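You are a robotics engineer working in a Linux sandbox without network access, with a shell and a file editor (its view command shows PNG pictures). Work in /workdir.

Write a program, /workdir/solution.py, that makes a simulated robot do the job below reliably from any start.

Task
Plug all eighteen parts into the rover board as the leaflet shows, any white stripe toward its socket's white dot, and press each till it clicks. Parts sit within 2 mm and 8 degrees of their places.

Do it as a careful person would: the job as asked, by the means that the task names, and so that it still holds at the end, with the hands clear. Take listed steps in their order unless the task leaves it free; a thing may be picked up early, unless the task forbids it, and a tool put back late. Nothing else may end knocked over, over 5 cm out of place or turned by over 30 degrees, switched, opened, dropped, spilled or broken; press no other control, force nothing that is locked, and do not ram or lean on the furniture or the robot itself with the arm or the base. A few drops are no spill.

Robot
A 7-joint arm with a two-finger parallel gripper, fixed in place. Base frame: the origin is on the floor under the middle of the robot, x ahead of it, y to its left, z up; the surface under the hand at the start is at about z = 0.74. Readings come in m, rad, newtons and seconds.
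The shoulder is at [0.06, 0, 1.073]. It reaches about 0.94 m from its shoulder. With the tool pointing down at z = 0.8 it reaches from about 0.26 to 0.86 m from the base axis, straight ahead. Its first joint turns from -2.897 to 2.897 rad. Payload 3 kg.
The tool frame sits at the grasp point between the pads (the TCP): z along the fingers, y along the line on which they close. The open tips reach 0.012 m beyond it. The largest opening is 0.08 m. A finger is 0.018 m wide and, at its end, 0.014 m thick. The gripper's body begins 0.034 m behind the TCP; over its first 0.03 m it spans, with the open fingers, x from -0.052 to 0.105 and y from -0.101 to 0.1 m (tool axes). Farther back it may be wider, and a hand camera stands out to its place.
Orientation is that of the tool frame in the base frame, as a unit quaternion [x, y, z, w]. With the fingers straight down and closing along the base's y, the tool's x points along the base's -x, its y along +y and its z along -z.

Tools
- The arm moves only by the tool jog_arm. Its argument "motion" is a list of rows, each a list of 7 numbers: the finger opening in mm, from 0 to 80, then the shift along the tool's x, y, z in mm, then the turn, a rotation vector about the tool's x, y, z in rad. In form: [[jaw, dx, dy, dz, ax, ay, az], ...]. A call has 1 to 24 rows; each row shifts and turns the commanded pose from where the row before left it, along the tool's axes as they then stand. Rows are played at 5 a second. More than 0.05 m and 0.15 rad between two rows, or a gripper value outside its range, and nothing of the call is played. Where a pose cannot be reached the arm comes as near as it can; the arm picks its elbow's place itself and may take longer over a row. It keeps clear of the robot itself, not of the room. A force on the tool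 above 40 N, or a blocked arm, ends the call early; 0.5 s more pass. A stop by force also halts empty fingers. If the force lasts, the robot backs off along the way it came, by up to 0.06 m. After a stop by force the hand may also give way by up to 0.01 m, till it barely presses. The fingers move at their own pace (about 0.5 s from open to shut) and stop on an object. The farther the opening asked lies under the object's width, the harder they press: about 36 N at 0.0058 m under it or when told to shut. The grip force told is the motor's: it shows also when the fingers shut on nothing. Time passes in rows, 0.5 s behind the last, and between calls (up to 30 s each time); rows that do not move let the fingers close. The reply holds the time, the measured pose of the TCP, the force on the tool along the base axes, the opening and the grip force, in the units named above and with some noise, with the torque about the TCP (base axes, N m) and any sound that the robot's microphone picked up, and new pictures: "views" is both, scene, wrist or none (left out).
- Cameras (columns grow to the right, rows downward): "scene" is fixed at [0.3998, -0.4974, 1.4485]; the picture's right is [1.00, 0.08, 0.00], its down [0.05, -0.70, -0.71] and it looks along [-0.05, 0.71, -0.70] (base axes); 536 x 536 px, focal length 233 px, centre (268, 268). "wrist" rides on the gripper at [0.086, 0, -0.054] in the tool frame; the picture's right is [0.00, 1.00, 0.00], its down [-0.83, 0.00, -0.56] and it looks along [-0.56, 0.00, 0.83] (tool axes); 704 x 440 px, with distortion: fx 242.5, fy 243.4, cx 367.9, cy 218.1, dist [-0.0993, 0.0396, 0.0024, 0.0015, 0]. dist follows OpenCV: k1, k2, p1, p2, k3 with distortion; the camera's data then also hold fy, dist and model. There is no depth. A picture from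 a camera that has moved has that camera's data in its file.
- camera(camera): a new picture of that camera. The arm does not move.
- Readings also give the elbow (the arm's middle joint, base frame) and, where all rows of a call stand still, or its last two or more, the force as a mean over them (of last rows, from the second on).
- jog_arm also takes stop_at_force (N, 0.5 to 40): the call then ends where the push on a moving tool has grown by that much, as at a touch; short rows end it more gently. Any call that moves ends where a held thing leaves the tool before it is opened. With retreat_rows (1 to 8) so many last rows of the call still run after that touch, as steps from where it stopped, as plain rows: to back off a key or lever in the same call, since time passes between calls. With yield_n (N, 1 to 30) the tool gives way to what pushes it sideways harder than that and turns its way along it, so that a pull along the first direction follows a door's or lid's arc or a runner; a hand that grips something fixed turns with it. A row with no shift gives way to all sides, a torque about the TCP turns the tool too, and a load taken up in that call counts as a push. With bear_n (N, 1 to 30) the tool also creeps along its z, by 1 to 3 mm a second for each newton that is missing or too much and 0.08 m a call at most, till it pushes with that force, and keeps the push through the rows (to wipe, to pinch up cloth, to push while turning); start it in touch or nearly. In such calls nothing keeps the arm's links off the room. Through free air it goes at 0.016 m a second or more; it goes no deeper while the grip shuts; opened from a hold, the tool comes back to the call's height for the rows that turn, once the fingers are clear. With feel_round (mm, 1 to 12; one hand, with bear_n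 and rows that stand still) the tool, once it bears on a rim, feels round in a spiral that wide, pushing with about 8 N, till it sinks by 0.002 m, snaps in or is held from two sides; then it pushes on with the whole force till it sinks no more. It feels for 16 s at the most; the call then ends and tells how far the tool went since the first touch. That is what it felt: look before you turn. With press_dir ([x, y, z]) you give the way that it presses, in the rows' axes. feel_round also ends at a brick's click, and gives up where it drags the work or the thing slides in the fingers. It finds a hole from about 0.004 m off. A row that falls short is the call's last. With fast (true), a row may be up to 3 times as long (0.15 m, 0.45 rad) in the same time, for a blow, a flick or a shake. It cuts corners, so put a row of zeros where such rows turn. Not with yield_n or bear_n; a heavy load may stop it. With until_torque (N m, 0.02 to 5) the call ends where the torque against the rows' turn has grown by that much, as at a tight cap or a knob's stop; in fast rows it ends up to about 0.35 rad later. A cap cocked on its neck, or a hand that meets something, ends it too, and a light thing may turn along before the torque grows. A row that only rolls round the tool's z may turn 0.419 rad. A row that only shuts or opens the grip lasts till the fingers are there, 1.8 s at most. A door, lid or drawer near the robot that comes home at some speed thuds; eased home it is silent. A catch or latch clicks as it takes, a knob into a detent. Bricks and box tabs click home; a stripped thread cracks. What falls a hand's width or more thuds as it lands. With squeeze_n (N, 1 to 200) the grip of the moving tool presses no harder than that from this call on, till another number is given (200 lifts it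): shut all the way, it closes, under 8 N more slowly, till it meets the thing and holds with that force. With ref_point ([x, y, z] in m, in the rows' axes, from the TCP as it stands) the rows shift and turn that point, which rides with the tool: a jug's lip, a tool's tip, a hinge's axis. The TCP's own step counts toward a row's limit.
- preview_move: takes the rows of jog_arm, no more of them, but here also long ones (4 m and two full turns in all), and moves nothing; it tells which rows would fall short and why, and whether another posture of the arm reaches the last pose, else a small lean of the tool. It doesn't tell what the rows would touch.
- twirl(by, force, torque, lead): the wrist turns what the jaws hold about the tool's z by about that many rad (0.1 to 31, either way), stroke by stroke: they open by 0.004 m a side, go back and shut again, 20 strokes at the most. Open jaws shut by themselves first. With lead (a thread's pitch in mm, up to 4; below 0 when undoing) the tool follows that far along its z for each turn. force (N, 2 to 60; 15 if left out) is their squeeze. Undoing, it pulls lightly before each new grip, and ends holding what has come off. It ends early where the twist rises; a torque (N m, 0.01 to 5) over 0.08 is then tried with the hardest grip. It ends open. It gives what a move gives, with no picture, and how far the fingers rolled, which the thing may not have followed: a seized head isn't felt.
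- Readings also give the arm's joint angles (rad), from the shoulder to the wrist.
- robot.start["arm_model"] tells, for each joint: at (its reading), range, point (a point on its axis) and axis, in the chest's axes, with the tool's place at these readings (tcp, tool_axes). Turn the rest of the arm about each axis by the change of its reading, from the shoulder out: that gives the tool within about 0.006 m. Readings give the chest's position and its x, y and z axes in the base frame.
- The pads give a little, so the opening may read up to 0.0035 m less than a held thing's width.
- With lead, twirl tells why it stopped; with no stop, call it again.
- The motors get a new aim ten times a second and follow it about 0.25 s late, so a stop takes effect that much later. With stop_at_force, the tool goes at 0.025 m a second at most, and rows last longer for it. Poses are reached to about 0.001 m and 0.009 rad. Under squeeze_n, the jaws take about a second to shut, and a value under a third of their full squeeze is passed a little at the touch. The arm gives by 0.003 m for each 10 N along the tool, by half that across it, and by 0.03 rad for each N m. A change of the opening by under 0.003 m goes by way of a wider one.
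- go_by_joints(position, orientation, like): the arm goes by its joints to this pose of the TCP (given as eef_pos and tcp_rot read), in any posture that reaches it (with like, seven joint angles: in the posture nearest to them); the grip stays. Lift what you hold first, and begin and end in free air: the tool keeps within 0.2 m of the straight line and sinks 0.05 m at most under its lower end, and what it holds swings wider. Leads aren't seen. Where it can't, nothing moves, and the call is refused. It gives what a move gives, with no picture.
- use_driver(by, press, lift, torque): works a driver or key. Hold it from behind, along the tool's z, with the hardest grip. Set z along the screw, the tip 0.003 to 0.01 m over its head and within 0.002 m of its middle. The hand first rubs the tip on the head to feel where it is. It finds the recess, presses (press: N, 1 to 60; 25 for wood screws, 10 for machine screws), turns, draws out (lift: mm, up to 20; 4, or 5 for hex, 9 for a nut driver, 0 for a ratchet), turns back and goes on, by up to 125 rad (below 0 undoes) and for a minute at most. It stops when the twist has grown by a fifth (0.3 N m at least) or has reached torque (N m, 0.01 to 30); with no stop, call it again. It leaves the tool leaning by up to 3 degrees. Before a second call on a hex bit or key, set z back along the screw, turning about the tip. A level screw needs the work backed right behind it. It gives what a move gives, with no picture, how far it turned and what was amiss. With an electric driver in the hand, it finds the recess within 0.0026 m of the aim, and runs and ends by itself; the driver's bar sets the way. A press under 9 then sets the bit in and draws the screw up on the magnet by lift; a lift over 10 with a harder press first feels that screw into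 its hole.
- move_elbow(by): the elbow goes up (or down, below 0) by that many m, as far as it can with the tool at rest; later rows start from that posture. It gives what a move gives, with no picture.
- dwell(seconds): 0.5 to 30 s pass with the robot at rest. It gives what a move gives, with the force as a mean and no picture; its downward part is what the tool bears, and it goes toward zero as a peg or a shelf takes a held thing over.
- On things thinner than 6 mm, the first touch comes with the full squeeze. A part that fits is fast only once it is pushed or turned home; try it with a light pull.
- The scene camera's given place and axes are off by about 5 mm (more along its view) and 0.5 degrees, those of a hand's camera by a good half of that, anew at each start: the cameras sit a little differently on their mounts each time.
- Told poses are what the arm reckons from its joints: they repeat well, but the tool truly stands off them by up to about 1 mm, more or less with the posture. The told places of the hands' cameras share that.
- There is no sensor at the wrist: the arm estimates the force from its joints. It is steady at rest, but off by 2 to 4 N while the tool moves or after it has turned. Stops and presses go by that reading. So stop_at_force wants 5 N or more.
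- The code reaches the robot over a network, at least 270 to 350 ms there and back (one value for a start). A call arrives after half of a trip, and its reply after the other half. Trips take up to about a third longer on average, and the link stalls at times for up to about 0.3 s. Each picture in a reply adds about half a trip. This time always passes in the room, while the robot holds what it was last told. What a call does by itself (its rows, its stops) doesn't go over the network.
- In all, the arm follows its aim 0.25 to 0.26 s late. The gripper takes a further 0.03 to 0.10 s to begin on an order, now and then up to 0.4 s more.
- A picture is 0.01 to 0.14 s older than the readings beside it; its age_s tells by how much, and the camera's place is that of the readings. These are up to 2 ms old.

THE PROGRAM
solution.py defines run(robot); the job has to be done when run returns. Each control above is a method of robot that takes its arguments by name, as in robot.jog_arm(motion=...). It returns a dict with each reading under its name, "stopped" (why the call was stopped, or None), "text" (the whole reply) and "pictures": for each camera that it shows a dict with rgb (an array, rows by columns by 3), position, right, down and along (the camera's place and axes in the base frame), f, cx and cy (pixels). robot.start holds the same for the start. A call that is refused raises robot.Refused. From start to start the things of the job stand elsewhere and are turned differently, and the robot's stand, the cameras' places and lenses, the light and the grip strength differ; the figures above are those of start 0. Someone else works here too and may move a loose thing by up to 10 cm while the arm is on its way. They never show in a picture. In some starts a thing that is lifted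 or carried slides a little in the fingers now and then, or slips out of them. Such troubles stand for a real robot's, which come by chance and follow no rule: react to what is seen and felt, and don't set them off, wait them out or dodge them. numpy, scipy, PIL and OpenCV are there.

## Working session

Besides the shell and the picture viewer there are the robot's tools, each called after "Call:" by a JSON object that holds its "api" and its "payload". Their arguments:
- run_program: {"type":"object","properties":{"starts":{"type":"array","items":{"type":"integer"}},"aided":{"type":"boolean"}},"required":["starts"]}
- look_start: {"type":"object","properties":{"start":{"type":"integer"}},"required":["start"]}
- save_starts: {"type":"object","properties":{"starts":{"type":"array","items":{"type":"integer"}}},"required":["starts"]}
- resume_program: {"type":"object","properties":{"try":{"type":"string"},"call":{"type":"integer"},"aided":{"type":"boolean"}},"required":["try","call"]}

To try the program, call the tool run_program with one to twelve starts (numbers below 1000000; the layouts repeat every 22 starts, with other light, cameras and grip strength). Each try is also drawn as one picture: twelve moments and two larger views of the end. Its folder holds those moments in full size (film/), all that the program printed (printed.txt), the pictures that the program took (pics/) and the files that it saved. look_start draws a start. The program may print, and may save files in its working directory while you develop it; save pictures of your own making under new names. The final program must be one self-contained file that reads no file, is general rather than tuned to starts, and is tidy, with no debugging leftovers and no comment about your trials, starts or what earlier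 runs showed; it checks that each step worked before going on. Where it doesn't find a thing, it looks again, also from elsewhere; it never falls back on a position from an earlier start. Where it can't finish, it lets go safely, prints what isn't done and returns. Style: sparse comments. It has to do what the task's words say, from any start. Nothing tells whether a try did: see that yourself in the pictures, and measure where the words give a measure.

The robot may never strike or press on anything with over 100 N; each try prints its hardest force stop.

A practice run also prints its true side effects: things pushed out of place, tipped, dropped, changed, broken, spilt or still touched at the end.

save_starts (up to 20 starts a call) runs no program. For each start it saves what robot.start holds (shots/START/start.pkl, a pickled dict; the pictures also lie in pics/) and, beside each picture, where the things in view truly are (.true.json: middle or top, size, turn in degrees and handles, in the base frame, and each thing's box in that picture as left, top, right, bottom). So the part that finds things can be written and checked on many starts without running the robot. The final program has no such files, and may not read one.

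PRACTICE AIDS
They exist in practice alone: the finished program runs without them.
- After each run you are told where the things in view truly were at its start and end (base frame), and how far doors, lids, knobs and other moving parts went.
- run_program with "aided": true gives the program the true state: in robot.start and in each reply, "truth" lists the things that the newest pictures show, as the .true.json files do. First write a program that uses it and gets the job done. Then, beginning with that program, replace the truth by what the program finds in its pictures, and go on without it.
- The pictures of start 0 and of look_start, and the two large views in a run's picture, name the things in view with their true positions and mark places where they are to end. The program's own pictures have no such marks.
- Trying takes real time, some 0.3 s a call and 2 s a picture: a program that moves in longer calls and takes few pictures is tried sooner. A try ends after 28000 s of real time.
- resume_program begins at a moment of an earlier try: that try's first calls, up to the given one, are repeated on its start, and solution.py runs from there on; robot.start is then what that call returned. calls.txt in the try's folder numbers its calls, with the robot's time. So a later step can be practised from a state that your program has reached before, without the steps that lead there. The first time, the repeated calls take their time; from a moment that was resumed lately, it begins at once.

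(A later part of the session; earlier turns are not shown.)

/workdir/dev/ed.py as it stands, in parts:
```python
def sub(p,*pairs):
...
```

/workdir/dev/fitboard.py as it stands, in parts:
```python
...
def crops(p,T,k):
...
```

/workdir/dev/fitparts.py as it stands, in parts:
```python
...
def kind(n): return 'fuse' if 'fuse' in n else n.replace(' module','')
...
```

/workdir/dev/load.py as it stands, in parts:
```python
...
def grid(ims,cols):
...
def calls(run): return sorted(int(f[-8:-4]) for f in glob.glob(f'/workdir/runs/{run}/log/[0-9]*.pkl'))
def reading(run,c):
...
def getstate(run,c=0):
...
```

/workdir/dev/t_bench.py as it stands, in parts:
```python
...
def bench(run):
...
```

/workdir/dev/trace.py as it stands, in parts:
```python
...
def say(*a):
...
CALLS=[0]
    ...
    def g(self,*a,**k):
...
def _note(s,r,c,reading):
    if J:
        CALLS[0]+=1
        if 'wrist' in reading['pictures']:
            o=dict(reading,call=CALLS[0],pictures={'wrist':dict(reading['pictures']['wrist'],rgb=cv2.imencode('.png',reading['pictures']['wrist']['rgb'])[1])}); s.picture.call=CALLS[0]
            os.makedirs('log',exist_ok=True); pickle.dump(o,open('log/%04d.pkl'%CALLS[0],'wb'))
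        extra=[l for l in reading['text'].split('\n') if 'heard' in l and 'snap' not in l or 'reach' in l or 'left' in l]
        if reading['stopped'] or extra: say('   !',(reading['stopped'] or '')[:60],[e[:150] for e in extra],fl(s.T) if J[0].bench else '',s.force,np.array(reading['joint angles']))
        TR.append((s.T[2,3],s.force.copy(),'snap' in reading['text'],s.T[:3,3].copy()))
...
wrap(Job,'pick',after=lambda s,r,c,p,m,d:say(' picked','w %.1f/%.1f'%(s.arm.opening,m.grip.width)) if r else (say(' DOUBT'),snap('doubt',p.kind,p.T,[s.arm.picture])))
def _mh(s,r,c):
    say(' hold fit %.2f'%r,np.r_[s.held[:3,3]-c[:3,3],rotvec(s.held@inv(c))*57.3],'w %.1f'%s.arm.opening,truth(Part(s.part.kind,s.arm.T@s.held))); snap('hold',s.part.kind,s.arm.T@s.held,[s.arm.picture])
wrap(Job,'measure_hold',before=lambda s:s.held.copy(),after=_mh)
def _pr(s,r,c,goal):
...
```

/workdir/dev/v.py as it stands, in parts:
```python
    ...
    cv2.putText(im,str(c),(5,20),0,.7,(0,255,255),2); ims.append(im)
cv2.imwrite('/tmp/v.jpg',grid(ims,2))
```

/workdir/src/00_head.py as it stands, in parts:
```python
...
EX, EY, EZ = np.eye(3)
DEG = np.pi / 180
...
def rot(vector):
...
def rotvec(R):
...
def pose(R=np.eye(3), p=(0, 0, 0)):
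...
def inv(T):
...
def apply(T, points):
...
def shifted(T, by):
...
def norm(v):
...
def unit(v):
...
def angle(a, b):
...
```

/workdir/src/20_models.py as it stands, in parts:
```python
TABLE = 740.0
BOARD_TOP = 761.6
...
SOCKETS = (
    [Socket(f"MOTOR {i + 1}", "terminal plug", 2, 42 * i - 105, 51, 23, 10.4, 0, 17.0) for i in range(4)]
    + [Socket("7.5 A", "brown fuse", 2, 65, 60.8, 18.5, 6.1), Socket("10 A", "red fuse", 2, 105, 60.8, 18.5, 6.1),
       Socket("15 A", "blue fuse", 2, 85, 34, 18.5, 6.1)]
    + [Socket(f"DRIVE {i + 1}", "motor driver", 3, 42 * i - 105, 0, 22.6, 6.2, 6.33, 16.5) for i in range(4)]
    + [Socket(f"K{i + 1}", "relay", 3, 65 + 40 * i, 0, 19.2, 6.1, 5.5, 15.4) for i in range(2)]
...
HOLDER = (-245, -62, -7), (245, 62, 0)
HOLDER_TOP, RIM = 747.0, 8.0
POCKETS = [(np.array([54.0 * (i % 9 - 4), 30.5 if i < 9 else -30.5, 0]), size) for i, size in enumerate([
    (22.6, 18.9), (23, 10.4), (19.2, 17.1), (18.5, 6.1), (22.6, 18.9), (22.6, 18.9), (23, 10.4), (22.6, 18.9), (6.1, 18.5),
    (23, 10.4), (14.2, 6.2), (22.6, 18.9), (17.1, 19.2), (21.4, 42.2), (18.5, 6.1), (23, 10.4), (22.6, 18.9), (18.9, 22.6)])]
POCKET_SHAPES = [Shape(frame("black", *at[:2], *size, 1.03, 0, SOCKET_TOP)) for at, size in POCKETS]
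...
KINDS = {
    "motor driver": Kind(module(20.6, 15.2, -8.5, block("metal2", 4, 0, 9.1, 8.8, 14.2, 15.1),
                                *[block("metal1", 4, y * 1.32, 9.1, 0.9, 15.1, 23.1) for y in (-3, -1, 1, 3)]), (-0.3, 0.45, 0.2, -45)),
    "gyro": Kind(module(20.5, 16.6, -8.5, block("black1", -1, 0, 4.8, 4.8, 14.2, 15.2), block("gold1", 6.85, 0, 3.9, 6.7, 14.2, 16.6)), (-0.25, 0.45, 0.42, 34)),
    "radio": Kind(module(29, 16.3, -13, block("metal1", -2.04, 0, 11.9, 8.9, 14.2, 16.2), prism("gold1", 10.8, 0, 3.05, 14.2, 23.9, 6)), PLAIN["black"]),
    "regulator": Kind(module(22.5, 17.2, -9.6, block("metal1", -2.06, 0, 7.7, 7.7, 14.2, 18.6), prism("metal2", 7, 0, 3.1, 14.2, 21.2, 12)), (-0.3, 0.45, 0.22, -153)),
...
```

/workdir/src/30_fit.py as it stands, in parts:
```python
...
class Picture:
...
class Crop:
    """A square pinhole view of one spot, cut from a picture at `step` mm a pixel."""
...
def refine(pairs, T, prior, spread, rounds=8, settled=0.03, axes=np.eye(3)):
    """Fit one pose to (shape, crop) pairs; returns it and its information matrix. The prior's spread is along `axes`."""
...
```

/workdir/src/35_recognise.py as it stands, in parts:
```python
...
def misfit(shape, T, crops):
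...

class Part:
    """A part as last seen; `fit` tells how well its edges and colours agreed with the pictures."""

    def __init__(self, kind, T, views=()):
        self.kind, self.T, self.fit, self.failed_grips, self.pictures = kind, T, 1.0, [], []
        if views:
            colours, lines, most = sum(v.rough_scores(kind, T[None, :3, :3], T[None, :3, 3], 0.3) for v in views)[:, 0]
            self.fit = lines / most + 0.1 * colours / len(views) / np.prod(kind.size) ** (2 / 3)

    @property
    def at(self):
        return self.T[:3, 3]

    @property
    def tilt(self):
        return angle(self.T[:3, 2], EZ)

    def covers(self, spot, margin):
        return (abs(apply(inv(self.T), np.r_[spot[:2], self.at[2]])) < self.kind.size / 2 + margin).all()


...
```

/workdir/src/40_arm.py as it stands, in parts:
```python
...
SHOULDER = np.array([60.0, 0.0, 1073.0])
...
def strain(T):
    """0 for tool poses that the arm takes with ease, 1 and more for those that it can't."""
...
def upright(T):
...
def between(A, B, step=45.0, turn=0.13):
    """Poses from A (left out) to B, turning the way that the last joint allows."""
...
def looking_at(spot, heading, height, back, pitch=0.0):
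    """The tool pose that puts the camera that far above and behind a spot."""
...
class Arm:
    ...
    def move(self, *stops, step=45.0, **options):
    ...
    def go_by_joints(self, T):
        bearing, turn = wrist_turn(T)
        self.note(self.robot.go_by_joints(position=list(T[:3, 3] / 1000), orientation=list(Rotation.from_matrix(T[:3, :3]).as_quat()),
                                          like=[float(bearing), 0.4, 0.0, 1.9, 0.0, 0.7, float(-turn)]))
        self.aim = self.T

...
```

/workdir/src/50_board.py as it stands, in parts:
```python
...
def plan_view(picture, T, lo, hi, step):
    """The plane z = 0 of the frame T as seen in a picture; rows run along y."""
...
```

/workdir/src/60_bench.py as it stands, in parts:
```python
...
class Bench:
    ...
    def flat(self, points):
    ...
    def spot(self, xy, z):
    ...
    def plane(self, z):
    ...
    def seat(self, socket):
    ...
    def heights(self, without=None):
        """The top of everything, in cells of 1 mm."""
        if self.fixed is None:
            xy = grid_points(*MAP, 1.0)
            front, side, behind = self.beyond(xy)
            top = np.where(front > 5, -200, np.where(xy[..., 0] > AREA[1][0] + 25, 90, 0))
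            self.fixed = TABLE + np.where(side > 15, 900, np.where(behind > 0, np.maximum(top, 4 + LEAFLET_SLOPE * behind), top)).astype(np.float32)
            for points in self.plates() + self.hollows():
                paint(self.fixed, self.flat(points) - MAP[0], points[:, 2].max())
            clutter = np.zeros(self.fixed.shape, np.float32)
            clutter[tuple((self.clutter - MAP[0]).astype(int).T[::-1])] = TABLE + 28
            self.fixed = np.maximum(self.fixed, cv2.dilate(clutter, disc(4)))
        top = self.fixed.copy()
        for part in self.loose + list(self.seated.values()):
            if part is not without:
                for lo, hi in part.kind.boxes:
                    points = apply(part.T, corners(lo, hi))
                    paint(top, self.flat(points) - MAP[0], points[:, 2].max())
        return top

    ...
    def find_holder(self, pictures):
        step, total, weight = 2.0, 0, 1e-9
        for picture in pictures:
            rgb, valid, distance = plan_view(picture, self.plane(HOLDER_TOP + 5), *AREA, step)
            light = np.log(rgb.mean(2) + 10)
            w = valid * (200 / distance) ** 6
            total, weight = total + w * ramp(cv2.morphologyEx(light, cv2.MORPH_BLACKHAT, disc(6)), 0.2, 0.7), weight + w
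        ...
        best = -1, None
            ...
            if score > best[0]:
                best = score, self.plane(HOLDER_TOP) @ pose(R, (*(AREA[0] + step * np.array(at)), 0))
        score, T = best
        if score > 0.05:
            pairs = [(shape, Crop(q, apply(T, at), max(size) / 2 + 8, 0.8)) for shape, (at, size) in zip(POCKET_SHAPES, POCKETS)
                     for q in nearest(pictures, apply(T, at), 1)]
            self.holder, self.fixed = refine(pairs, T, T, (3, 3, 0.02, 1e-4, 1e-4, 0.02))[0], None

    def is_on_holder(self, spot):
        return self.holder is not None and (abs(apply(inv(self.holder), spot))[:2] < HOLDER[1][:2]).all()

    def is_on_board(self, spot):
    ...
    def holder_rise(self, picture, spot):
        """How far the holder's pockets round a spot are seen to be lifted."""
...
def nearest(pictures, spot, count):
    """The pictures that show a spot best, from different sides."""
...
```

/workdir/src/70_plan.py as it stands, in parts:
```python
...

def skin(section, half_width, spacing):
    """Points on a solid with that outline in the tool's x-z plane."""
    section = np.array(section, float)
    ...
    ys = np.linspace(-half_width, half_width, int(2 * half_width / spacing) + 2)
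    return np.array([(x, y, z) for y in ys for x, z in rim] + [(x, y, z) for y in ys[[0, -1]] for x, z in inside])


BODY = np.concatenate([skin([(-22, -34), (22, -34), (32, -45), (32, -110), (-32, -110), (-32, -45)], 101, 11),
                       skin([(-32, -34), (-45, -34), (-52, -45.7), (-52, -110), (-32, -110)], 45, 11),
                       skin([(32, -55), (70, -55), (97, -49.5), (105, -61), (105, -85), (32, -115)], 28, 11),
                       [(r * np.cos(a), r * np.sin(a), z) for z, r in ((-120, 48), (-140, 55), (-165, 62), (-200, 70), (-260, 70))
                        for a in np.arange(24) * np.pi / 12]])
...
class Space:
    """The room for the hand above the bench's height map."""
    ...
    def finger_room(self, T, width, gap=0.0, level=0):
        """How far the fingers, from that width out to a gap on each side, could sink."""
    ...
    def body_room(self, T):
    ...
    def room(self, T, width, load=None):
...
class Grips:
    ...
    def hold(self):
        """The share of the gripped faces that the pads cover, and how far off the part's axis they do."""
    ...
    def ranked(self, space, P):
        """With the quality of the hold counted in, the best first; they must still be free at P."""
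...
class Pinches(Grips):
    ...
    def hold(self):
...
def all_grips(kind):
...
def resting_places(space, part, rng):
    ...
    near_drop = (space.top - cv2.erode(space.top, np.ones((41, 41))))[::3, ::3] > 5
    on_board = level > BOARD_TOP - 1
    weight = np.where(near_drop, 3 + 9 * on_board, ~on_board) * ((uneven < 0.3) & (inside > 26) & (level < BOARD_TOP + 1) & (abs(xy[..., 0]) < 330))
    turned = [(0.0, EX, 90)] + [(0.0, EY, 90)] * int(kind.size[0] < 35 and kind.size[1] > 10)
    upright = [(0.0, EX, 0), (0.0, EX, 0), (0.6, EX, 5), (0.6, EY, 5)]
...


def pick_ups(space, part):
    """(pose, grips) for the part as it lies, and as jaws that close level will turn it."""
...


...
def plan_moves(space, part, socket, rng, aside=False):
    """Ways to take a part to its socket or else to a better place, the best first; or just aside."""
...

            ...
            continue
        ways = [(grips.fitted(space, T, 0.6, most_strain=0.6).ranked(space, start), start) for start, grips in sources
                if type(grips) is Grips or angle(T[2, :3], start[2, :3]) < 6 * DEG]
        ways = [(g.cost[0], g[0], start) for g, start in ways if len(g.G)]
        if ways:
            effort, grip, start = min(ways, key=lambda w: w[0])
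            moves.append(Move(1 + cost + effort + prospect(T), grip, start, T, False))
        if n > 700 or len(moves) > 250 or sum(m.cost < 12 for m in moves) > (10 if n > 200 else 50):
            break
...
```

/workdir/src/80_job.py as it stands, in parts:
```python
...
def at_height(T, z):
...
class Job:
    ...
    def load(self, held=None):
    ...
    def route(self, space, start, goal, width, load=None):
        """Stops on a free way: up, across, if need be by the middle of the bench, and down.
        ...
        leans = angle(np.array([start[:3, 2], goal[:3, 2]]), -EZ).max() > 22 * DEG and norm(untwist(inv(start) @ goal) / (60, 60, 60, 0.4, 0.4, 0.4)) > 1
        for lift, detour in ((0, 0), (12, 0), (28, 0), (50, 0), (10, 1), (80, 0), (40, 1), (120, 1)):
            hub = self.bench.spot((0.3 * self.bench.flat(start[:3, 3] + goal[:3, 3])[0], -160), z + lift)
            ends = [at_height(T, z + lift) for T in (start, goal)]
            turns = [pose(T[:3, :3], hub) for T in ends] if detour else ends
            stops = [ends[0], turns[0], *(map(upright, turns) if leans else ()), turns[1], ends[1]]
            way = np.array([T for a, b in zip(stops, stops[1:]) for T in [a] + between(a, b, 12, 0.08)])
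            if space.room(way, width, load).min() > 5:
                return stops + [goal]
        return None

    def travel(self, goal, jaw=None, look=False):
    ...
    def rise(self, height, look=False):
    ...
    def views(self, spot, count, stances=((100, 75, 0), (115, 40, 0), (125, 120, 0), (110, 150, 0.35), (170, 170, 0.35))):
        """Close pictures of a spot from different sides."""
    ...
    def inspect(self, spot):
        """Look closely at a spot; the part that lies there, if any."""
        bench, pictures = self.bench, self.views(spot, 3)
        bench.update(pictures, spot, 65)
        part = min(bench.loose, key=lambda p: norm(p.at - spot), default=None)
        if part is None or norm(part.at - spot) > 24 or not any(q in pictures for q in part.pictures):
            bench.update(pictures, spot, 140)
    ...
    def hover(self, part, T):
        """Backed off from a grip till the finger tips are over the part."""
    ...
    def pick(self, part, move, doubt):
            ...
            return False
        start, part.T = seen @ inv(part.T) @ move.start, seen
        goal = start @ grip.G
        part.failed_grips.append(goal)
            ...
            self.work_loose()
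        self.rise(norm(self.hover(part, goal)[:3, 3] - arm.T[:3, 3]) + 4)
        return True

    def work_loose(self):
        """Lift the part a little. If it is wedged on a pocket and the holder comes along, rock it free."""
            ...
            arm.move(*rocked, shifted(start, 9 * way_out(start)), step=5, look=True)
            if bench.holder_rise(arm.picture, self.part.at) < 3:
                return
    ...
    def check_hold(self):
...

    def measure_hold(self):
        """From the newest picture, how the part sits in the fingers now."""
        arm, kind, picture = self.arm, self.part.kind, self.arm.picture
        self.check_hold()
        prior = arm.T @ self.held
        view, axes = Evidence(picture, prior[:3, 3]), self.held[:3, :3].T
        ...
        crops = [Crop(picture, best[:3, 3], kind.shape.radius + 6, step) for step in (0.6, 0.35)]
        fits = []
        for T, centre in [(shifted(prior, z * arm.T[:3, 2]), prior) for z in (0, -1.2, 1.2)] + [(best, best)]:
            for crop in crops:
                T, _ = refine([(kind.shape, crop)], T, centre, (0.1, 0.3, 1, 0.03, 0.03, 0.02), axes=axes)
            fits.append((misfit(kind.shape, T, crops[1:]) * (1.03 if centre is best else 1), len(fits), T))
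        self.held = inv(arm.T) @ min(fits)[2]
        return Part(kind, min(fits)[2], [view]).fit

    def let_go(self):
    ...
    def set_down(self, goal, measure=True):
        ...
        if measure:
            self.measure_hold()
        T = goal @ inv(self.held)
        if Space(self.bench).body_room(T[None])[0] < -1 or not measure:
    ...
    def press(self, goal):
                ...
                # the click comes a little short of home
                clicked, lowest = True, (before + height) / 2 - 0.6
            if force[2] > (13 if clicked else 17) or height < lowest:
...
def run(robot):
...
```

```bash
cd /workdir/dev; cat ed.py; cat > a_tmp.py <<'E'
from ed import sub
sub('80_job',
'''        for lift, detour in ((0, 0), (12, 0), (28, 0), (50, 0), (10, 1), (80, 0), (40, 1), (120, 1)):
            hub = self.bench.spot((0.3 * self.bench.flat(start[:3, 3] + goal[:3, 3])[0], -160), z + lift)
            ends = [at_height(T, z + lift) for T in (start, goal)]
            turns = [pose(T[:3, :3], hub) for T in ends] if detour else ends
            stops = [ends[0], turns[0], *(map(upright, turns) if leans else ()), turns[1], ends[1]]
            way = np.array([T for a, b in zip(stops, stops[1:]) for T in [a] + between(a, b, 12, 0.08)])
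            if space.room(way, width, load).min() > 5:
                return stops + [goal]
        return None
''','''        for lift, detour in ((0, 0), (12, 0), (28, 0), (10, 0.4), (50, 0), (10, 1), (80, 0), (40, 0.4), (40, 1), (120, 1)):
            hub = self.bench.spot((0.3 * self.bench.flat(start[:3, 3] + goal[:3, 3])[0], -160), z + lift)
            ends = [at_height(T, z + lift) for T in (start, goal)]
            turns = [shifted(T, detour * (hub - T[:3, 3])) for T in ends]
            stops = [ends[0], turns[0], *(map(upright, turns) if leans else ()), turns[1], ends[1]]
            way = np.array([T for a, b in zip(stops, stops[1:]) for T in [a] + between(a, b, 12, 0.08)])
            if lift >= 40 and detour:
                way = way[norm(way[:, :3, 3] - way[0, :3, 3]) > 15]
            if space.room(way, width, load).min(initial=9) > 5 and strain(way).max(initial=0) < max(1, strain(np.array(ends)).max() + 0.1):
                return stops + [goal]
        return None
''',
'''        bench, pictures = self.bench, self.views(spot, 3)
        bench.update''','''        bench, pictures = self.bench, self.views(spot, 3)
        if bench.is_on_holder(spot, 30):
            bench.fit_holder(pictures, bench.holder)
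        bench.update''',
'''        start, part.T = seen @ inv(part.T) @ move.start, seen
''','''        seen = settled(seen)
        start, part.T = seen @ inv(part.T) @ move.start, seen
''',
'''        self.rise(norm(self.hover(part, goal)[:3, 3] - arm.T[:3, 3]) + 4)
        return True
''','''        self.rise(norm(self.hover(part, goal)[:3, 3] - arm.T[:3, 3]) + 4)
        self.check_hold()
        return True
''',
'''            if bench.holder_rise(arm.picture''','''            self.check_hold()
            if bench.holder_rise(arm.picture''',
'''    def measure_hold(self):
        """From the newest picture, how the part sits in the fingers now."""''','''    def measure_hold(self, proof=0.9):
        """From the newest picture, how the part sits in the fingers now. One view tells little of a turn, so that needs proof."""''',
'''        fits = []
        for T, centre in [(shifted(prior, z * arm.T[:3, 2]), prior) for z in (0, -1.2, 1.2)] + [(best, best)]:
            for crop in crops:
                T, _ = refine([(kind.shape, crop)], T, centre, (0.1, 0.3, 1, 0.03, 0.03, 0.02), axes=axes)
            fits.append((misfit(kind.shape, T, crops[1:]) * (1.03 if centre is best else 1), len(fits), T))
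        self.held = inv(arm.T) @ min(fits)[2]
        return Part(kind, min(fits)[2], [view]).fit
''','''
        def fitted(T, centre, play):
            for crop in crops:
                T, _ = refine([(kind.shape, crop)], T, centre, (0.1, 0.2, 1, 0.003, play, 0.003), axes=axes)
            return misfit(kind.shape, T, crops[1:]), T

        slid, turned = pose(prior[:3, :3], best[:3, 3]), fitted(best, best, 0.03)
        fits = [(*fitted(shifted(prior, z * arm.T[:3, 2]), prior, 0.003), 1) for z in (0, -1.2, 1.2)] + [(*fitted(slid, slid, 0.003), 0.97)]
        if norm(rotvec(inv(prior) @ turned[1])) > 5 * DEG:
            fits.append((*turned, proof))
        self.held = inv(arm.T) @ min(fits, key=lambda f: f[0] / f[2])[1]
''',
'''            self.measure_hold()
            for part in''','''            self.measure_hold(0.98 if attempt else 0.9)
            for part in''',
'''            self.measure_hold()
        T = goal''','''            self.measure_hold(0.95)
        T = goal''',
'(before + height) / 2 - 0.6','(before + height) / 2 - 1.1')
sub('35_recognise',
'''class Part:
''','''def settled(T):
    """A part that seems to stand nearly upright stands upright."""
    return pose(rot(np.cross(T[:3, 2], EZ)) @ T[:3, :3], T[:3, 3]) if angle(T[:3, 2], EZ) < 7 * DEG else T


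class Part:
''')
sub('60_bench',
'np.where(side > 15, 900','np.where(side > 5, 900',
'''        score, T = best
        if score > 0.05:
            pairs = [(shape, Crop(q, apply(T, at), max(size) / 2 + 8, 0.8)) for shape, (at, size) in zip(POCKET_SHAPES, POCKETS)
                     for q in nearest(pictures, apply(T, at), 1)]
            self.holder, self.fixed = refine(pairs, T, T, (3, 3, 0.02, 1e-4, 1e-4, 0.02))[0], None

    def is_on_holder(self, spot):
        return self.holder is not None and (abs(apply(inv(self.holder), spot))[:2] < HOLDER[1][:2]).all()
''','''        if best[0] > 0.05:
            self.fit_holder(pictures, best[1])

    def fit_holder(self, pictures, T):
        pairs = [(shape, Crop(q, apply(T, at), max(size) / 2 + 8, 0.8)) for shape, (at, size) in zip(POCKET_SHAPES, POCKETS)
                 for q in nearest(pictures, apply(T, at), 1) if norm(q.T[:3, 3] - apply(T, at)) < 260]
        if len(pairs) > 2:
            self.holder, self.fixed = refine(pairs, T, T, (3, 3, 0.02, 1e-4, 1e-4, 0.02))[0], None

    def is_on_holder(self, spot, margin=0):
        return self.holder is not None and (abs(apply(inv(self.holder), spot))[:2] < np.add(HOLDER[1][:2], margin)).all()
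''')
sub('70_plan',
'''    on_board = level > BOARD_TOP - 1
    weight = np.where(near_drop, 3 + 9 * on_board, ~on_board) * ((uneven < 0.3) & (inside > 26) & (level < BOARD_TOP + 1) & (abs(xy[..., 0]) < 330))
''','''    on_board = abs(level - BOARD_TOP) < 1
    firm = on_board | (level < HOLDER_TOP + 2)
    weight = np.where(near_drop, 3 + 9 * on_board, ~on_board) * (firm & (uneven < 0.3) & (inside > 26) & (abs(xy[..., 0]) < 330))
''')
sub('../dev/trace',
'''def _mh(s,r,c):
    say(' hold fit %.2f'%r,''','''def _mh(s,r,c,*a):
    say(' hold fit',''',
"before=lambda s:s.held.copy()","before=lambda s,*a:s.held.copy()",
"        CALLS[0]+=1\n        if 'wrist'","        CALLS[0]+=1\n        if CALLS[0]==1700: raise RuntimeError('too long')\n        if 'wrist'")
E
python3 a_tmp.py; cat t_plan.py; grep -n "BOARD_TOP\b" ../src/*.py | head
```

```text
def sub(p,*pairs):
    p='/workdir/src/'+p if '/' not in p else p
    s=open(p).read()
    for a,b in zip(pairs[::2],pairs[1::2]):
        assert s.count(a)==1,(p,a,s.count(a)); s=s.replace(a,b)
    open(p,'w').write(s)
from t_bench import *
R=pickle.load(open('ref.pkl','rb'))
def desc(b,m,P):
    Tp,Tg=m.start@m.grip.G,m.goal@m.grip.G; d=np.degrees
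    return '%s c%.1f ax%s slant %.0f pick %.0f%s goal %.0f%s lv%d hold %.2f -> %s z%.0f tilt %.0f'%('PLUG' if m.final else 'move' if type(m.grip) is Grips else 'pinch',m.cost,'xy'[int(abs(m.grip.G[1,1])>.5)],d(m.grip.slant),d(angle(Tp[:3,2],-EZ)),'c' if Tp[2,0]<-.05 else '',d(angle(Tg[:3,2],-EZ)),'c' if Tg[2,0]<-.05 else '',m.grip.level,type(m.grip)(m.grip.kind,m.grip.G[None],0,0,0,0).hold()[0][0],b.flat(m.goal[:3,3]).round(),m.goal[2,3],d(angle(m.goal[:3,2],EZ)))
def work(run):
    f=f'/tmp/bench_{run}.pkl'
    if not os.path.exists(f):
        b=bench(run)[0]; pickle.dump({k:getattr(b,k) for k in ('board','holder','front','side','leaflet','clutter')},open(f,'wb'))
    b=Bench(None); b.__dict__.update(pickle.load(open(f,'rb'))); out=[]
    b.loose=[Part(KINDS[r['kind']],r['T']) for r in R if r['run']==run]; rng=np.random.default_rng(0)
    for s in sorted(SOCKETS,key=lambda s:(s.step,KINDS[s.kind].striped)):
        ps=[p for p in b.loose if p.kind is KINDS[s.kind]]
        if not ps: continue
        p=ps[0]; txt=f'{run[4:]} {s.label} {b.flat(p.at).round()} tilt {np.degrees(p.tilt):.0f}: '; n=0
        for n in range(5):
            t=time.time(); m=next(plan_moves(Space(b,p),p,s,rng),None)
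            if m is None: txt+=' NOPLAN'; n=9; break
            txt+=('\n      ' if n else '')+desc(b,m,p.T)+' %.1fs'%(time.time()-t); p.T=m.goal
            if m.final: break
        if n or m.cost>2.5: print(txt,flush=True)
        b.loose.remove(p); p.T=b.seat(s); b.seated[s]=p
if __name__=='__main__':
    import multiprocessing as mp
    mp.Pool(2).map(work,sys.argv[1:] or list(C)[1:],1)
../src/20_models.py:2:BOARD_TOP = 761.6
../src/50_board.py:18:    rgb, valid, distance = plan_view(picture, pose(p=BOARD_TOP * EZ), lo, (1100, 1000), step)
../src/50_board.py:31:            best = top, pose(rot(EZ * heading), (*(lo + step * np.array(at)), BOARD_TOP))
../src/50_board.py:89:        return np.r_[np.concatenate(fits), x[:3] / 4, x[3:6] / 0.007, (T[2, 3] - BOARD_TOP) / 0.2]
../src/70_plan.py:150:    on_board = level > BOARD_TOP - 1
../src/70_plan.py:151:    weight = np.where(near_drop, 3 + 9 * on_board, ~on_board) * ((uneven < 0.3) & (inside > 26) & (level < BOARD_TOP + 1) & (abs(xy[..., 0]) < 330))
../src/80_job.py:395:                    self.part.T, self.held = at_height(T, (BOARD_TOP if bench.is_on_board(T[:3, 3]) else TABLE) + 10), NoneTraceback (most recent call last):
  File "/workdir/dev/a_tmp.py", line 2, in <module>
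    sub('80_job',
    ~~~^^^^^^^^^^
    '''        for lift, detour in ((0, 0), (12, 0), (28, 0), (50, 0), (10, 1), (80, 0), (40, 1), (120, 1)):
    ^^^^^^^^^^^^^^^^^^^^^^^^^^^^^^^^^^^^^^^^^^^^^^^^^^^^^^^^^^^^^^^^^^^^^^^^^^^^^^^^^^^^^^^^^^^^^^^^^^^^^^^^
    ...<64 lines>...
            T = goal''',
            ^^^^^^^^^^^^
    '(before + height) / 2 - 0.6','(before + height) / 2 - 1.1')
    ^^^^^^^^^^^^^^^^^^^^^^^^^^^^^^^^^^^^^^^^^^^^^^^^^^^^^^^^^^^^
  File "/workdir/dev/ed.py", line 3, in sub
    s=open(p).read()
      ~~~~^^^
FileNotFoundError: [Errno 2] No such file or directory: '/workdir/src/80_job'
```

```bash
cd /workdir/dev; sed -i "s/sub('80_job',/sub('80_job.py',/; s/sub('35_recognise',/sub('35_recognise.py',/; s/sub('60_bench',/sub('60_bench.py',/; s/sub('70_plan',/sub('70_plan.py',/; s#sub('../dev/trace',#sub('/workdir/dev/trace.py',#; s/abs(level - BOARD_TOP) < 1/abs(level - bench.board[2, 3]) < 1/" a_tmp.py; python3 a_tmp.py; cat > t_plan2.py <<'E'
from load import *
def desc(b,m,P):
    Tp,Tg=m.start@m.grip.G,m.goal@m.grip.G; d=np.degrees
    return '%s c%.1f ax%s sl%.0f pick %.0f goal %.0f hold %.2f -> %s z%.0f t%.0f'%('PLUG' if m.final else 'move' if type(m.grip) is Grips else 'pinch',m.cost,'xy'[int(abs(m.grip.G[1,1])>.5)],d(m.grip.slant),d(angle(Tp[:3,2],-EZ)),d(angle(Tg[:3,2],-EZ)),type(m.grip)(m.grip.kind,m.grip.G[None],0,0,0,0).hold()[0][0],b.flat(m.goal[:3,3]).round(),m.goal[2,3]-740,d(angle(m.goal[:3,2],EZ)))
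def work(run):
    b,_=getstate(run); rng=np.random.default_rng(0); job=Job.__new__(Job); job.bench=b; out=[]
    home=looking_at(b.board[:3,3],np.arctan2(b.board[1,1],b.board[0,1]),190,110)
    for s in sorted(SOCKETS,key=lambda s:(s.step,KINDS[s.kind].striped)):
        ps=[p for p in b.loose if p.kind is KINDS[s.kind]]
        if not ps: continue
        p=min(ps,key=lambda p:p.tilt); txt=f'{run[4:]} {s.label} {b.flat(p.at).round()} t{np.degrees(p.tilt):.0f}: '; n=0; k=0
        for n in range(5):
            t=time.time(); sp=Space(b,p); m=None
            for k,mv in enumerate(plan_moves(sp,p,s,rng)):
                pick,drop=mv.start@mv.grip.G,mv.goal@mv.grip.G; a,c=job.hover(p,pick),shifted(drop,24*EZ)
                if job.route(sp,home,a,70) and job.route(sp,a,c,mv.grip.width): m=mv; break
            if m is None: txt+=' NOPLAN'; n=9; break
            txt+=('\n      ' if n else '')+desc(b,m,p.T)+' #%d %.0fs'%(k,time.time()-t); p.T=m.goal
            if m.final: break
        if n>1 or k or m.cost>4 or n and 'A' in s.label[-1]: print(txt,flush=True)
        b.loose.remove(p); p.T=b.seat(s); b.seated[s]=p
if __name__=='__main__':
    import multiprocessing as mp
    mp.Pool(2).map(work,sys.argv[1:],1)
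E
time python3 t_plan2.py 018_start{13,17,2,1,0,3,5,14}
```

```text
start13 7.5 A [-139. -106.] t90: pinch c18.8 axx sl90 pick 0 goal 0 hold 0.27 -> [113. -68.] z24 t90 #0 7s
      PLUG c4.6 axx sl30 pick 60 goal 30 hold 0.20 -> [65. 61.] z33 t0 #0 0s
start17 K2 [-289. -243.] t3:  NOPLAN
start13 DRIVE 4 [   5. -107.] t92: move c20.5 axx sl90 pick 3 goal 0 hold 0.44 -> [302. -77.] z8 t90 #0 5s
      move c3.8 axx sl40 pick 50 goal 35 hold 0.52 -> [266. -74.] z12 t5 #0 2s
      PLUG c0.0 axy sl0 pick 5 goal 0 hold 0.58 -> [21. -0.] z35 t0 #0 0s
start17 BUZZER [ -60. -114.] t178: move c35.9 axy sl180 pick 2 goal 2 hold 0.20 -> [-121.  -68.] z31 t178 #0 5s
      move c5.9 axy sl120 pick 59 goal 30 hold 0.42 -> [245. -65.] z8 t90 #0 4s
      PLUG c2.3 axy sl40 pick 50 goal 40 hold 0.64 -> [105. -50.] z33 t0 #0 0s
start13 5 V [ 157. -101.] t124: move c19.2 axx sl115 pick 9 goal 25 hold 0.67 -> [314. -56.] z9 t90 #0 6s
      move c3.7 axx sl35 pick 55 goal 35 hold 0.65 -> [ 260. -221.] z11 t0 #0 2s
      PLUG c0.0 axy sl0 pick 0 goal 0 hold 0.56 -> [ 65. -50.] z34 t0 #0 0s
start1 15 A [ -66. -166.] t177: move c33.6 axx sl170 pick 7 goal 7 hold 0.56 -> [119. -41.] z31 t177 #0 8s
      move c25.9 axx sl140 pick 37 goal 50 hold 0.10 -> [-181. -176.] z9 t90 #0 9s
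      move c7.0 axx sl90 pick 0 goal 0 hold 0.82 -> [-187. -230.] z9 t90 #0 8s
      PLUG c5.7 axx sl40 pick 50 goal 40 hold 0.30 -> [85. 34.] z33 t0 #0 0s
start2 7.5 A [-111. -174.] t179: move c34.0 axx sl180 pick 1 goal 1 hold 0.73 -> [116. -74.] z31 t179 #0 7s
      move c34.2 axx sl180 pick 1 goal 1 hold 0.73 -> [ 233. -167.] z17 t179 #0 8s
      move c34.2 axx sl180 pick 1 goal 1 hold 0.73 -> [119. -59.] z31 t179 #0 7s
      move c34.1 axx sl180 pick 1 goal 1 hold 0.73 -> [113. -74.] z31 t179 #0 6s
      move c31.1 axx sl150 pick 29 goal 60 hold 0.19 -> [-190. -266.] z2 t90 #0 8s
start2 DRIVE 4 [-345. -106.] t7:  NOPLAN
start1 DRIVE 4 [-185.  -77.] t138: move c19.8 axy sl110 pick 28 goal 20 hold 0.74 -> [-112. -188.] z17 t90 #0 10s
      move c3.1 axy sl40 pick 50 goal 40 hold 0.61 -> [ 191. -134.] z19 t0 #0 3s
      PLUG c0.0 axy sl0 pick 0 goal 0 hold 0.58 -> [21.  0.] z35 t0 #0 0s
start3 7.5 A [ 226. -277.] t90: PLUG c4.6 axx sl25 pick 65 goal 25 hold 0.21 -> [65. 61.] z33 t0 #0 0s
start0 15 A [  98. -272.] t90: move c5.6 axx sl90 pick 1 goal 0 hold 0.73 -> [-190. -230.] z9 t90 #0 8s
      PLUG c4.0 axx sl40 pick 50 goal 40 hold 0.30 -> [85. 34.] z33 t0 #0 0s
start0 DRIVE 3 [-253.  -93.] t84: move c20.2 axy sl95 pick 11 goal 11 hold 0.57 -> [ -85. -230.] z17 t84 #0 5s
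      move c3.8 axy sl30 pick 54 goal 30 hold 0.42 -> [ -88. -185.] z19 t0 #0 2s
      PLUG c0.0 axy sl0 pick 0 goal 0 hold 0.58 -> [-21.   0.] z35 t0 #0 0s
start5 MOTOR 3 [-173.  -72.] t91: move c18.9 axx sl90 pick 2 goal 0 hold 0.71 -> [-241. -263.] z6 t90 #0 5s
      move c4.0 axx sl40 pick 50 goal 40 hold 0.59 -> [ 212. -185.] z17 t0 #0 2s
      PLUG c0.5 axy sl10 pick 10 goal 10 hold 0.78 -> [-21.  51.] z34 t0 #0 0s
start5 MOTOR 4 [-261. -228.] t100: move c17.9 axx sl90 pick 10 goal 0 hold 0.37 -> [-265. -230.] z6 t90 #0 4s
      move c7.1 axx sl30 pick 60 goal 30 hold 0.16 -> [ -64. -140.] z17 t0 #0 2s
      PLUG c0.1 axy sl5 pick 5 goal 5 hold 0.76 -> [21. 51.] z34 t0 #0 0s
start3 10 A [ 280. -125.] t178: move c34.5 axy sl180 pick 2 goal 2 hold 0.71 -> [ 191. -134.] z17 t178 #0 7s
      move c34.5 axy sl180 pick 2 goal 2 hold 0.71 -> [ 239. -137.] z17 t178 #0 7s
      move c29.4 axx sl145 pick 33 goal 55 hold 0.11 -> [-235. -215.] z9 t90 #0 8s
      move c8.7 axx sl90 pick 0 goal 0 hold 0.72 -> [ 185. -137.] z9 t90 #0 7s
      move c7.4 axx sl90 pick 0 goal 0 hold 0.82 -> [-193. -209.] z9 t90 #0 7s
start14 MOTOR 4 [-331. -261.] t2:  NOPLAN
start3 GYRO [157. -84.] t169: move c26.7 axy sl155 pick 14 goal 65 hold 0.33 -> [-259. -260.] z10 t90 #0 6s
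      move c3.6 axy sl50 pick 40 goal 50 hold 0.67 -> [-217. -215.] z15 t0 #0 5s
      PLUG c0.0 axy sl0 pick 0 goal 0 hold 0.58 -> [-32. -50.] z32 t0 #0 0s
real	2m26.748s
user	4m24.135s
sys	0m3.836s
```

```bash
cd /workdir/dev; cat > a_tmp.py <<'E'
from t_plan2 import *
for run,xy,lab in (('018_start17',(-289,-243),'K2'),('018_start2',(-345,-106),'DRIVE 4'),('018_start14',(-331,-261),'MOTOR 4')):
    b,_=getstate(run); rng=np.random.default_rng(0); job=Job.__new__(Job); job.bench=b
    home=looking_at(b.board[:3,3],np.arctan2(b.board[1,1],b.board[0,1]),190,110)
    p=min(b.loose,key=lambda p:norm(b.flat(p.at)-xy)); p.T=settled(p.T); s=[k for k in SOCKETS if k.label==lab][0]; sp=Space(b,p)
    print(run,norm(p.at[:2]-SHOULDER[:2]),'yaw',np.degrees(np.arctan2(*(p.T[:3,0]@b.board[:3,:3])[1::-1])),[(type(g).__name__,len(g.G)) for _,g in pick_ups(sp,p)])
    for k,mv in enumerate(plan_moves(sp,p,s,rng)):
        pick,drop=mv.start@mv.grip.G,mv.goal@mv.grip.G; a,c=job.hover(p,pick),shifted(drop,24*EZ)
        print('  ',desc(b,mv,p.T),bool(job.route(sp,home,a,70)),bool(job.route(sp,a,c,mv.grip.width)),'room',sp.room(np.array([a,shifted(a,40*EZ)]),70),'strain',strain(np.array([pick,a])))
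        if k>1: break
E
python3 a_tmp.py; grep -a -A1 "inspect \[-2[89].\. -24.\|inspect \[-33.\. -26." /workdir/runs/018_start{17,14}/printed.txt | cut -c1-200 | head
```

```text
018_start17 710.6877422431742 yaw 98.05497759200034 []
018_start2 807.1857874692612 yaw -126.10473282811505 []
018_start14 677.8716700817156 yaw 47.049292592653856 []
/workdir/runs/018_start17/printed.txt:[1032 1629s r2035]  inspect [-289. -243.   11.] relay [-288. -243.   11.] tilt 2 fit 1.11 truth d[ 0.8  1.4 -0.1] tilt 0 7
/workdir/runs/018_start17/printed.txt-[1033 1629s r2037]  plan PLUG c0.0 axy slant 0 pick 2 goal 0 lv1 hold 0.79 -> [105.   0.  35.] tilt 0 
--
/workdir/runs/018_start14/printed.txt:[243 563s r912]  inspect [-331. -261.   10.] terminal plug [-329. -262.   11.] tilt 1 fit 0.90 truth d[ 0.3 -0.5 -0.7] tilt 0 12
/workdir/runs/018_start14/printed.txt-[244 563s r914]  plan move c3.2 axy slant 40 pick 41 goal 40 lv1 hold 0.81 -> [ 284. -110.   10.] tilt 0 
```

```bash
cd /workdir/dev; cat > a_tmp.py <<'E'
from t_plan2 import *
for run,xy,lab in (('018_start17',(-289,-243),'K2'),('018_start2',(-345,-106),'DRIVE 4'),('018_start14',(-331,-261),'MOTOR 4')):
    b,_=getstate(run)
    p=min(b.loose,key=lambda p:norm(b.flat(p.at)-xy)); sp=Space(b,p); g=all_grips(p.kind); T=p.T@g.G
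    ok=(T[:,2,2]<-.27)&(abs(T[:,2,1])<.6); s=strain(T)<1; f=sp.finger_room(T,g.width,g.gap,g.level)>-11; bo=sp.body_room(T)>-11
    print(run,ok.sum(),(ok&s).sum(),(ok&f).sum(),(ok&bo).sum(),(ok&s&bo).sum(),(ok&s&f&bo).sum(),len(b.clutter),b.side)
    k=np.flatnonzero(ok&s); mx=[b.flat(apply(T[i],BODY))[:,0].min() for i in k]; print(np.sort(mx)[-5:])
E
python3 a_tmp.py
```

```text
018_start17 720 376 0 156 118 0 3298 (array([-384., -120.]), array([-1.,  0.]))
[-273.77 -272.09 -272.09 -270.4  -270.4 ]
018_start2 708 256 448 0 0 0 3295 (array([-384., -120.]), array([-1.,  0.]))
[-384.76 -382.78 -382.78 -382.78 -382.78]
018_start14 720 470 656 4 0 0 3344 (array([-384., -120.]), array([-1.,  0.]))
[-380.83 -379.9  -379.9  -379.9  -379.9 ]
```

```bash
cd /workdir/dev; cat > a_tmp.py <<'E'
from load import *
ims=[]
for r in ('018_start0','018_start1','018_start2','018_start5','018_start13','018_start14','018_start17'):
    b,l=getstate(r); best=[]
    for c in calls(r):
        o=pickle.load(open(f'/workdir/runs/{r}/log/{c:04d}.pkl','rb')); e=np.array(o['pictures']['wrist']['position'])*1000; f=b.flat(e)
        best.append((f[0]-0.0*e[2],c,f,e[2]-740))
    best.sort(key=lambda t:t[0])
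    for _,c,f,h in best[:12]:
        q=Picture(reading(r,c),l); rgb,valid,_=plan_view(q,b.plane(TABLE),(-440,-340),(-340,0),0.8)
        if valid[:,50:90].mean()>.5: break
    im=(np.clip(rgb/np.percentile(rgb[valid],98),0,1)**.7*255*valid[...,None]).astype(np.uint8)[::-1,:,::-1].copy()
    for x in (-384,-403): im[::6,int((x+440)/.8)]=(0,0,255)
    cv2.putText(im,r[9:]+' %d h%d'%(f[0],h),(2,14),0,.45,(0,255,0),1); ims.append(im)
cv2.imwrite('/tmp/v.jpg',cv2.resize(grid(ims,7),None,fx=1.5,fy=1.5))
E
python3 a_tmp.py
```

```text
(no output)
```

View /tmp/v.jpg

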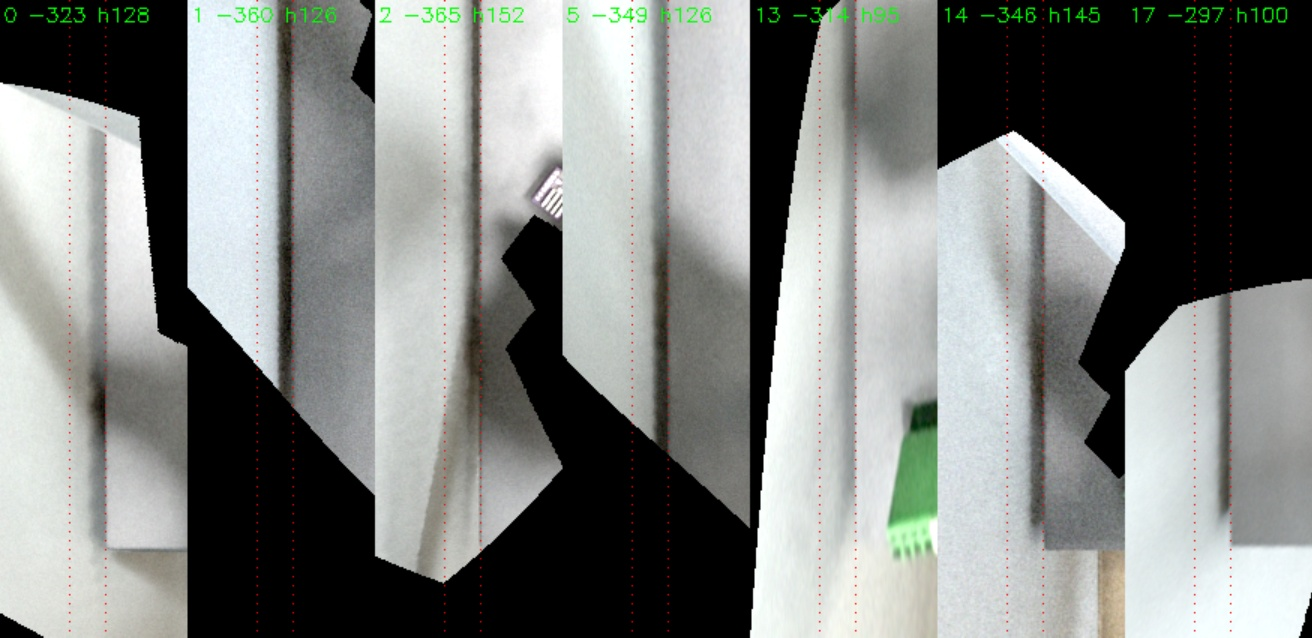

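```bash
cd /workdir/dev; cat > a_tmp.py <<'E'
from load import *
B=BODY.copy(); B[:,0]*=1-.35*(abs(B[:,1])/101)**2*(abs(B[:,1])>46)
for r in ('018_start0','018_start2','018_start5','018_start13','018_start14','018_start17','018_start1'):
    b,l=getstate(r); m=[]
    for c in calls(r):
        o=pickle.load(open(f'/workdir/runs/{r}/log/{c:04d}.pkl','rb')); T=pose(Rotation.from_quat(o['tcp_rot']).as_matrix(),np.array(o['eef_pos'])*1000)
        P=b.flat(apply(T,B)); k=P[:,0].argmin(); m.append((round(P[k,0]),c,B[k].round().astype(int).tolist(),np.round(o['ft_force']).astype(int).tolist()))
    print(r,*sorted(m)[:4])
E
python3 a_tmp.py
```

```text
018_start0 (-392, 953, [-21, 101, -45], [2, -1, -3]) (-391, 955, [-21, -101, -45], [0, 0, 0]) (-391, 957, [21, -101, -110], [-1, -1, -1]) (-389, 282, [21, 101, -45], [3, 3, -4])
018_start2 (-393, 337, [14, -101, -34], [-2, 0, 1]) (-390, 162, [-21, -101, -110], [4, 7, -3]) (-390, 244, [-61, 35, -200], [0, 1, 0]) (-389, 315, [14, -101, -34], [4, 2, -3])
018_start5 (-395, 477, [-61, -35, -260], [-1, -1, 2]) (-389, 679, [-21, 101, -45], [1, -1, 0]) (-389, 681, [-70, 0, -200], [-1, -1, 0]) (-382, 678, [105, 28, -85], [0, -2, -2])
018_start13 (-394, 404, [-52, -45, -46], [0, 0, 1]) (-392, 232, [21, -101, -110], [2, 2, 0]) (-391, 215, [-21, -101, -45], [-1, 2, 0]) (-391, 228, [21, 101, -45], [2, 1, -2])
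018_start14 (-394, 241, [105, -28, -61], [-2, -1, -2]) (-390, 494, [-21, -101, -45], [-4, -4, -5]) (-387, 246, [14, 101, -34], [1, 2, 2]) (-384, 337, [-21, -101, -45], [-1, 0, -3])
018_start17 (-392, 1469, [21, 101, -110], [0, 3, -1]) (-392, 1537, [21, 101, -110], [0, 2, 1]) (-391, 895, [21, 101, -110], [-2, 1, 0]) (-391, 1503, [21, 101, -110], [-2, 2, 0])
018_start1 (-391, 279, [14, 101, -34], [2, -18, 12]) (-390, 320, [-21, 101, -45], [-1, -1, 0]) (-390, 704, [105, 28, -61], [3, 2, -5]) (-389, 275, [14, 101, -34], [1, -3, 1])
```

```bash
cd /workdir/dev; cat > a_tmp.py <<'E'
from ed import sub
sub('60_bench.py','np.where(side > 5, 900','np.where(side > 9, 900')
sub('70_plan.py',
'''BODY = np.concatenate([skin([(-22, -34), (22, -34), (32, -45), (32, -110), (-32, -110), (-32, -45)], 101, 11),
''','''BODY = np.concatenate([skin([(-22, -34), (22, -34), (32, -45), (32, -110), (-32, -110), (-32, -45)], 101, 11, 0.35),
''',
'''def skin(section, half_width, spacing):
    """Points on a solid with that outline in the tool's x-z plane."""''','''def skin(section, half_width, spacing, taper=0.0):
    """Points on a solid with that outline in the tool's x-z plane, narrower by that share at its ends."""''',
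'''    return np.array([(x, y, z) for y in ys for x, z in rim] + [(x, y, z) for y in ys[[0, -1]] for x, z in inside])
''','''    points = [(x, y, z) for y in ys for x, z in rim] + [(x, y, z) for y in ys[[0, -1]] for x, z in inside]
    return np.array([(x * (1 - taper * (y / half_width) ** 2), y, z) for x, y, z in points])
''',
'(abs(xy[..., 0]) < 330))','(abs(xy[..., 0] - 30) < 300))',
'''def pick_ups(space, part):''','''def tipped(kind, T):
    """Head down and leaning so far that, let go, the part drops flat as in T."""
    R = rot(unit(np.cross(EZ, T[:3, 2])) * 48 * DEG) @ T[:3, :3]
    return pose(R, T[:3, 3] + ((kind.shape.points @ T[2, :3]).min() - (kind.shape.points @ R[2]).min()) * EZ)


def pick_ups(space, part):''',
'''        ways = [(grips.fitted(space, T, 0.6, most_strain=0.6).ranked(space, start), start) for start, grips in sources
                if type(grips) is Grips or angle(T[2, :3], start[2, :3]) < 6 * DEG]
''','''        goal = tipped(kind, T) if kind.size[1] < 10 and part.tilt > 135 * DEG and abs(T[2, 2]) < 0.1 else T
        ways = [(grips.fitted(space, goal, 0.6, most_strain=0.6).ranked(space, start), start) for start, grips in sources
                if type(grips) is Grips or angle(T[2, :3], start[2, :3]) < 6 * DEG]
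''',
'grip, start, T, False))','grip, start, goal, False))',
'''        if n > 700 or len(moves) > 250 or sum(m.cost < 12 for m in moves) > (10 if n > 200 else 50):''',
'''        if n > 900 or len(moves) > 400 or sum(m.cost < 12 for m in moves) > (10 if n > 200 else 50):''')
sub('/workdir/dev/t_plan2.py',"p.T=m.goal\n","p.T=m.goal\n            if p.kind.size[1]<10 and abs(p.tilt-138*DEG)<.02: R=rot(unit(np.cross(EZ,p.T[:3,2]))*-48*DEG)@p.T[:3,:3]; p.T=pose(R,p.at+((p.kind.shape.points@p.T[2,:3]).min()-(p.kind.shape.points@R[2]).min())*EZ)\n",
"if n>1 or k or m.cost>4 or n and 'A' in s.label[-1]:","if n>2 or k or b.flat(P0)[0]<-270 or n and 'A' in s.label[-1]:","n=0; k=0","n=0; k=0; p.T=settled(p.T); P0=p.at")
E
python3 a_tmp.py; time python3 t_plan2.py 018_start{13,17,2,1,0,3,5,14}
```

```text
start13 7.5 A [-139. -106.] t90: pinch c18.1 axx sl90 pick 0 goal 0 hold 0.27 -> [ 314. -260.] z2 t90 #0 10s
      PLUG c2.8 axx sl25 pick 65 goal 25 hold 0.37 -> [65. 61.] z33 t0 #0 0s
start13 MOTOR 3 [-343. -216.] t1: move c1.7 axy sl20 pick 20 goal 20 hold 0.80 -> [-169. -185.] z17 t0 #0 1s
      PLUG c0.0 axy sl0 pick 0 goal 0 hold 0.75 -> [-21.  51.] z34 t0 #0 0s
start17 DRIVE 3 [-274.  -20.] t2: move c3.0 axx sl35 pick 35 goal 35 hold 0.61 -> [  29. -188.] z19 t0 #1 2s
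      PLUG c0.0 axy sl0 pick 0 goal 0 hold 0.58 -> [-21.   0.] z35 t0 #0 0s
start17 K2 [-289. -243.] t3:  NOPLAN
start13 K2 [-300. -220.] t3: PLUG c0.4 axx sl0 pick 0 goal 0 hold 0.82 -> [105.  -0.] z35 t0 #0 0s
start2 7.5 A [-111. -174.] t179: move c5.5 axx sl160 pick 21 goal 22 hold 0.67 -> [-187. -239.] z16 t138 #0 10s
      PLUG c3.9 axx sl35 pick 55 goal 35 hold 0.31 -> [65. 61.] z33 t0 #0 0s
start2 MOTOR 3 [-323. -165.] t1: PLUG c0.1 axy sl5 pick 5 goal 5 hold 0.76 -> [-21.  51.] z34 t0 #0 0s
start2 MOTOR 4 [-279.  -57.] t2: PLUG c0.2 axy sl10 pick 10 goal 10 hold 0.78 -> [21. 51.] z34 t0 #0 0s
start2 DRIVE 4 [-345. -106.] t7:  NOPLAN
start1 15 A [ -66. -166.] t177: move c6.5 axx sl165 pick 12 goal 27 hold 0.57 -> [-220. -236.] z16 t138 #0 12s
      PLUG c4.9 axx sl35 pick 55 goal 35 hold 0.31 -> [85. 34.] z33 t0 #0 0s
start0 15 A [  98. -272.] t90: move c5.0 axx sl90 pick 1 goal 0 hold 0.73 -> [-199. -239.] z9 t90 #0 11s
      PLUG c3.4 axx sl30 pick 60 goal 30 hold 0.34 -> [85. 34.] z33 t0 #0 0s
start0 MOTOR 4 [-297. -252.] t1: PLUG c1.1 axy sl5 pick 5 goal 5 hold 0.76 -> [21. 51.] z34 t0 #0 0s
start1 MCU [-316.  -92.] t1: PLUG c0.9 axx sl20 pick 20 goal 20 hold 0.93 -> [-91. -50.] z32 t0 #0 0s
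start0 GYRO [-326.  -91.] t2: move c4.0 axy sl35 pick 35 goal 35 hold 0.60 -> [-172. -233.] z15 t0 #0 2s
      PLUG c0.0 axy sl0 pick 0 goal 0 hold 0.58 -> [-32. -50.] z32 t0 #0 0s
start5 MOTOR 2 [-321. -102.] t2: move c2.8 axy sl15 pick 15 goal 15 hold 0.79 -> [-268. -137.] z10 t0 #0 1s
      PLUG c1.2 axy sl20 pick 20 goal 20 hold 0.78 -> [-63.  51.] z34 t0 #0 0s
start3 10 A [ 280. -125.] t178: move c6.1 axx sl155 pick 23 goal 17 hold 0.73 -> [-238. -215.] z16 t138 #0 9s
      PLUG c4.3 axx sl30 pick 60 goal 30 hold 0.29 -> [105.  61.] z33 t0 #0 0s
start5 DRIVE 2 [-321. -211.] t4: PLUG c0.5 axx sl5 pick 5 goal 5 hold 0.60 -> [-63.   0.] z35 t0 #0 0s
start14 MOTOR 4 [-331. -261.] t2: move c3.8 axy sl50 pick 50 goal 50 hold 0.60 -> [-268. -170.] z10 t0 #0 1s
      PLUG c0.2 axy sl5 pick 5 goal 5 hold 0.76 -> [21. 51.] z34 t0 #0 0s
start14 DRIVE 4 [-333. -165.] t3: PLUG c2.2 axy sl10 pick 10 goal 10 hold 0.56 -> [21.  0.] z35 t0 #0 0s
start14 K2 [-276.  -61.] t2: PLUG c0.6 axx sl10 pick 10 goal 10 hold 0.81 -> [105.  -0.] z35 t0 #0 0s
real	2m10.336s
user	3m59.422s
sys	0m4.034s
```

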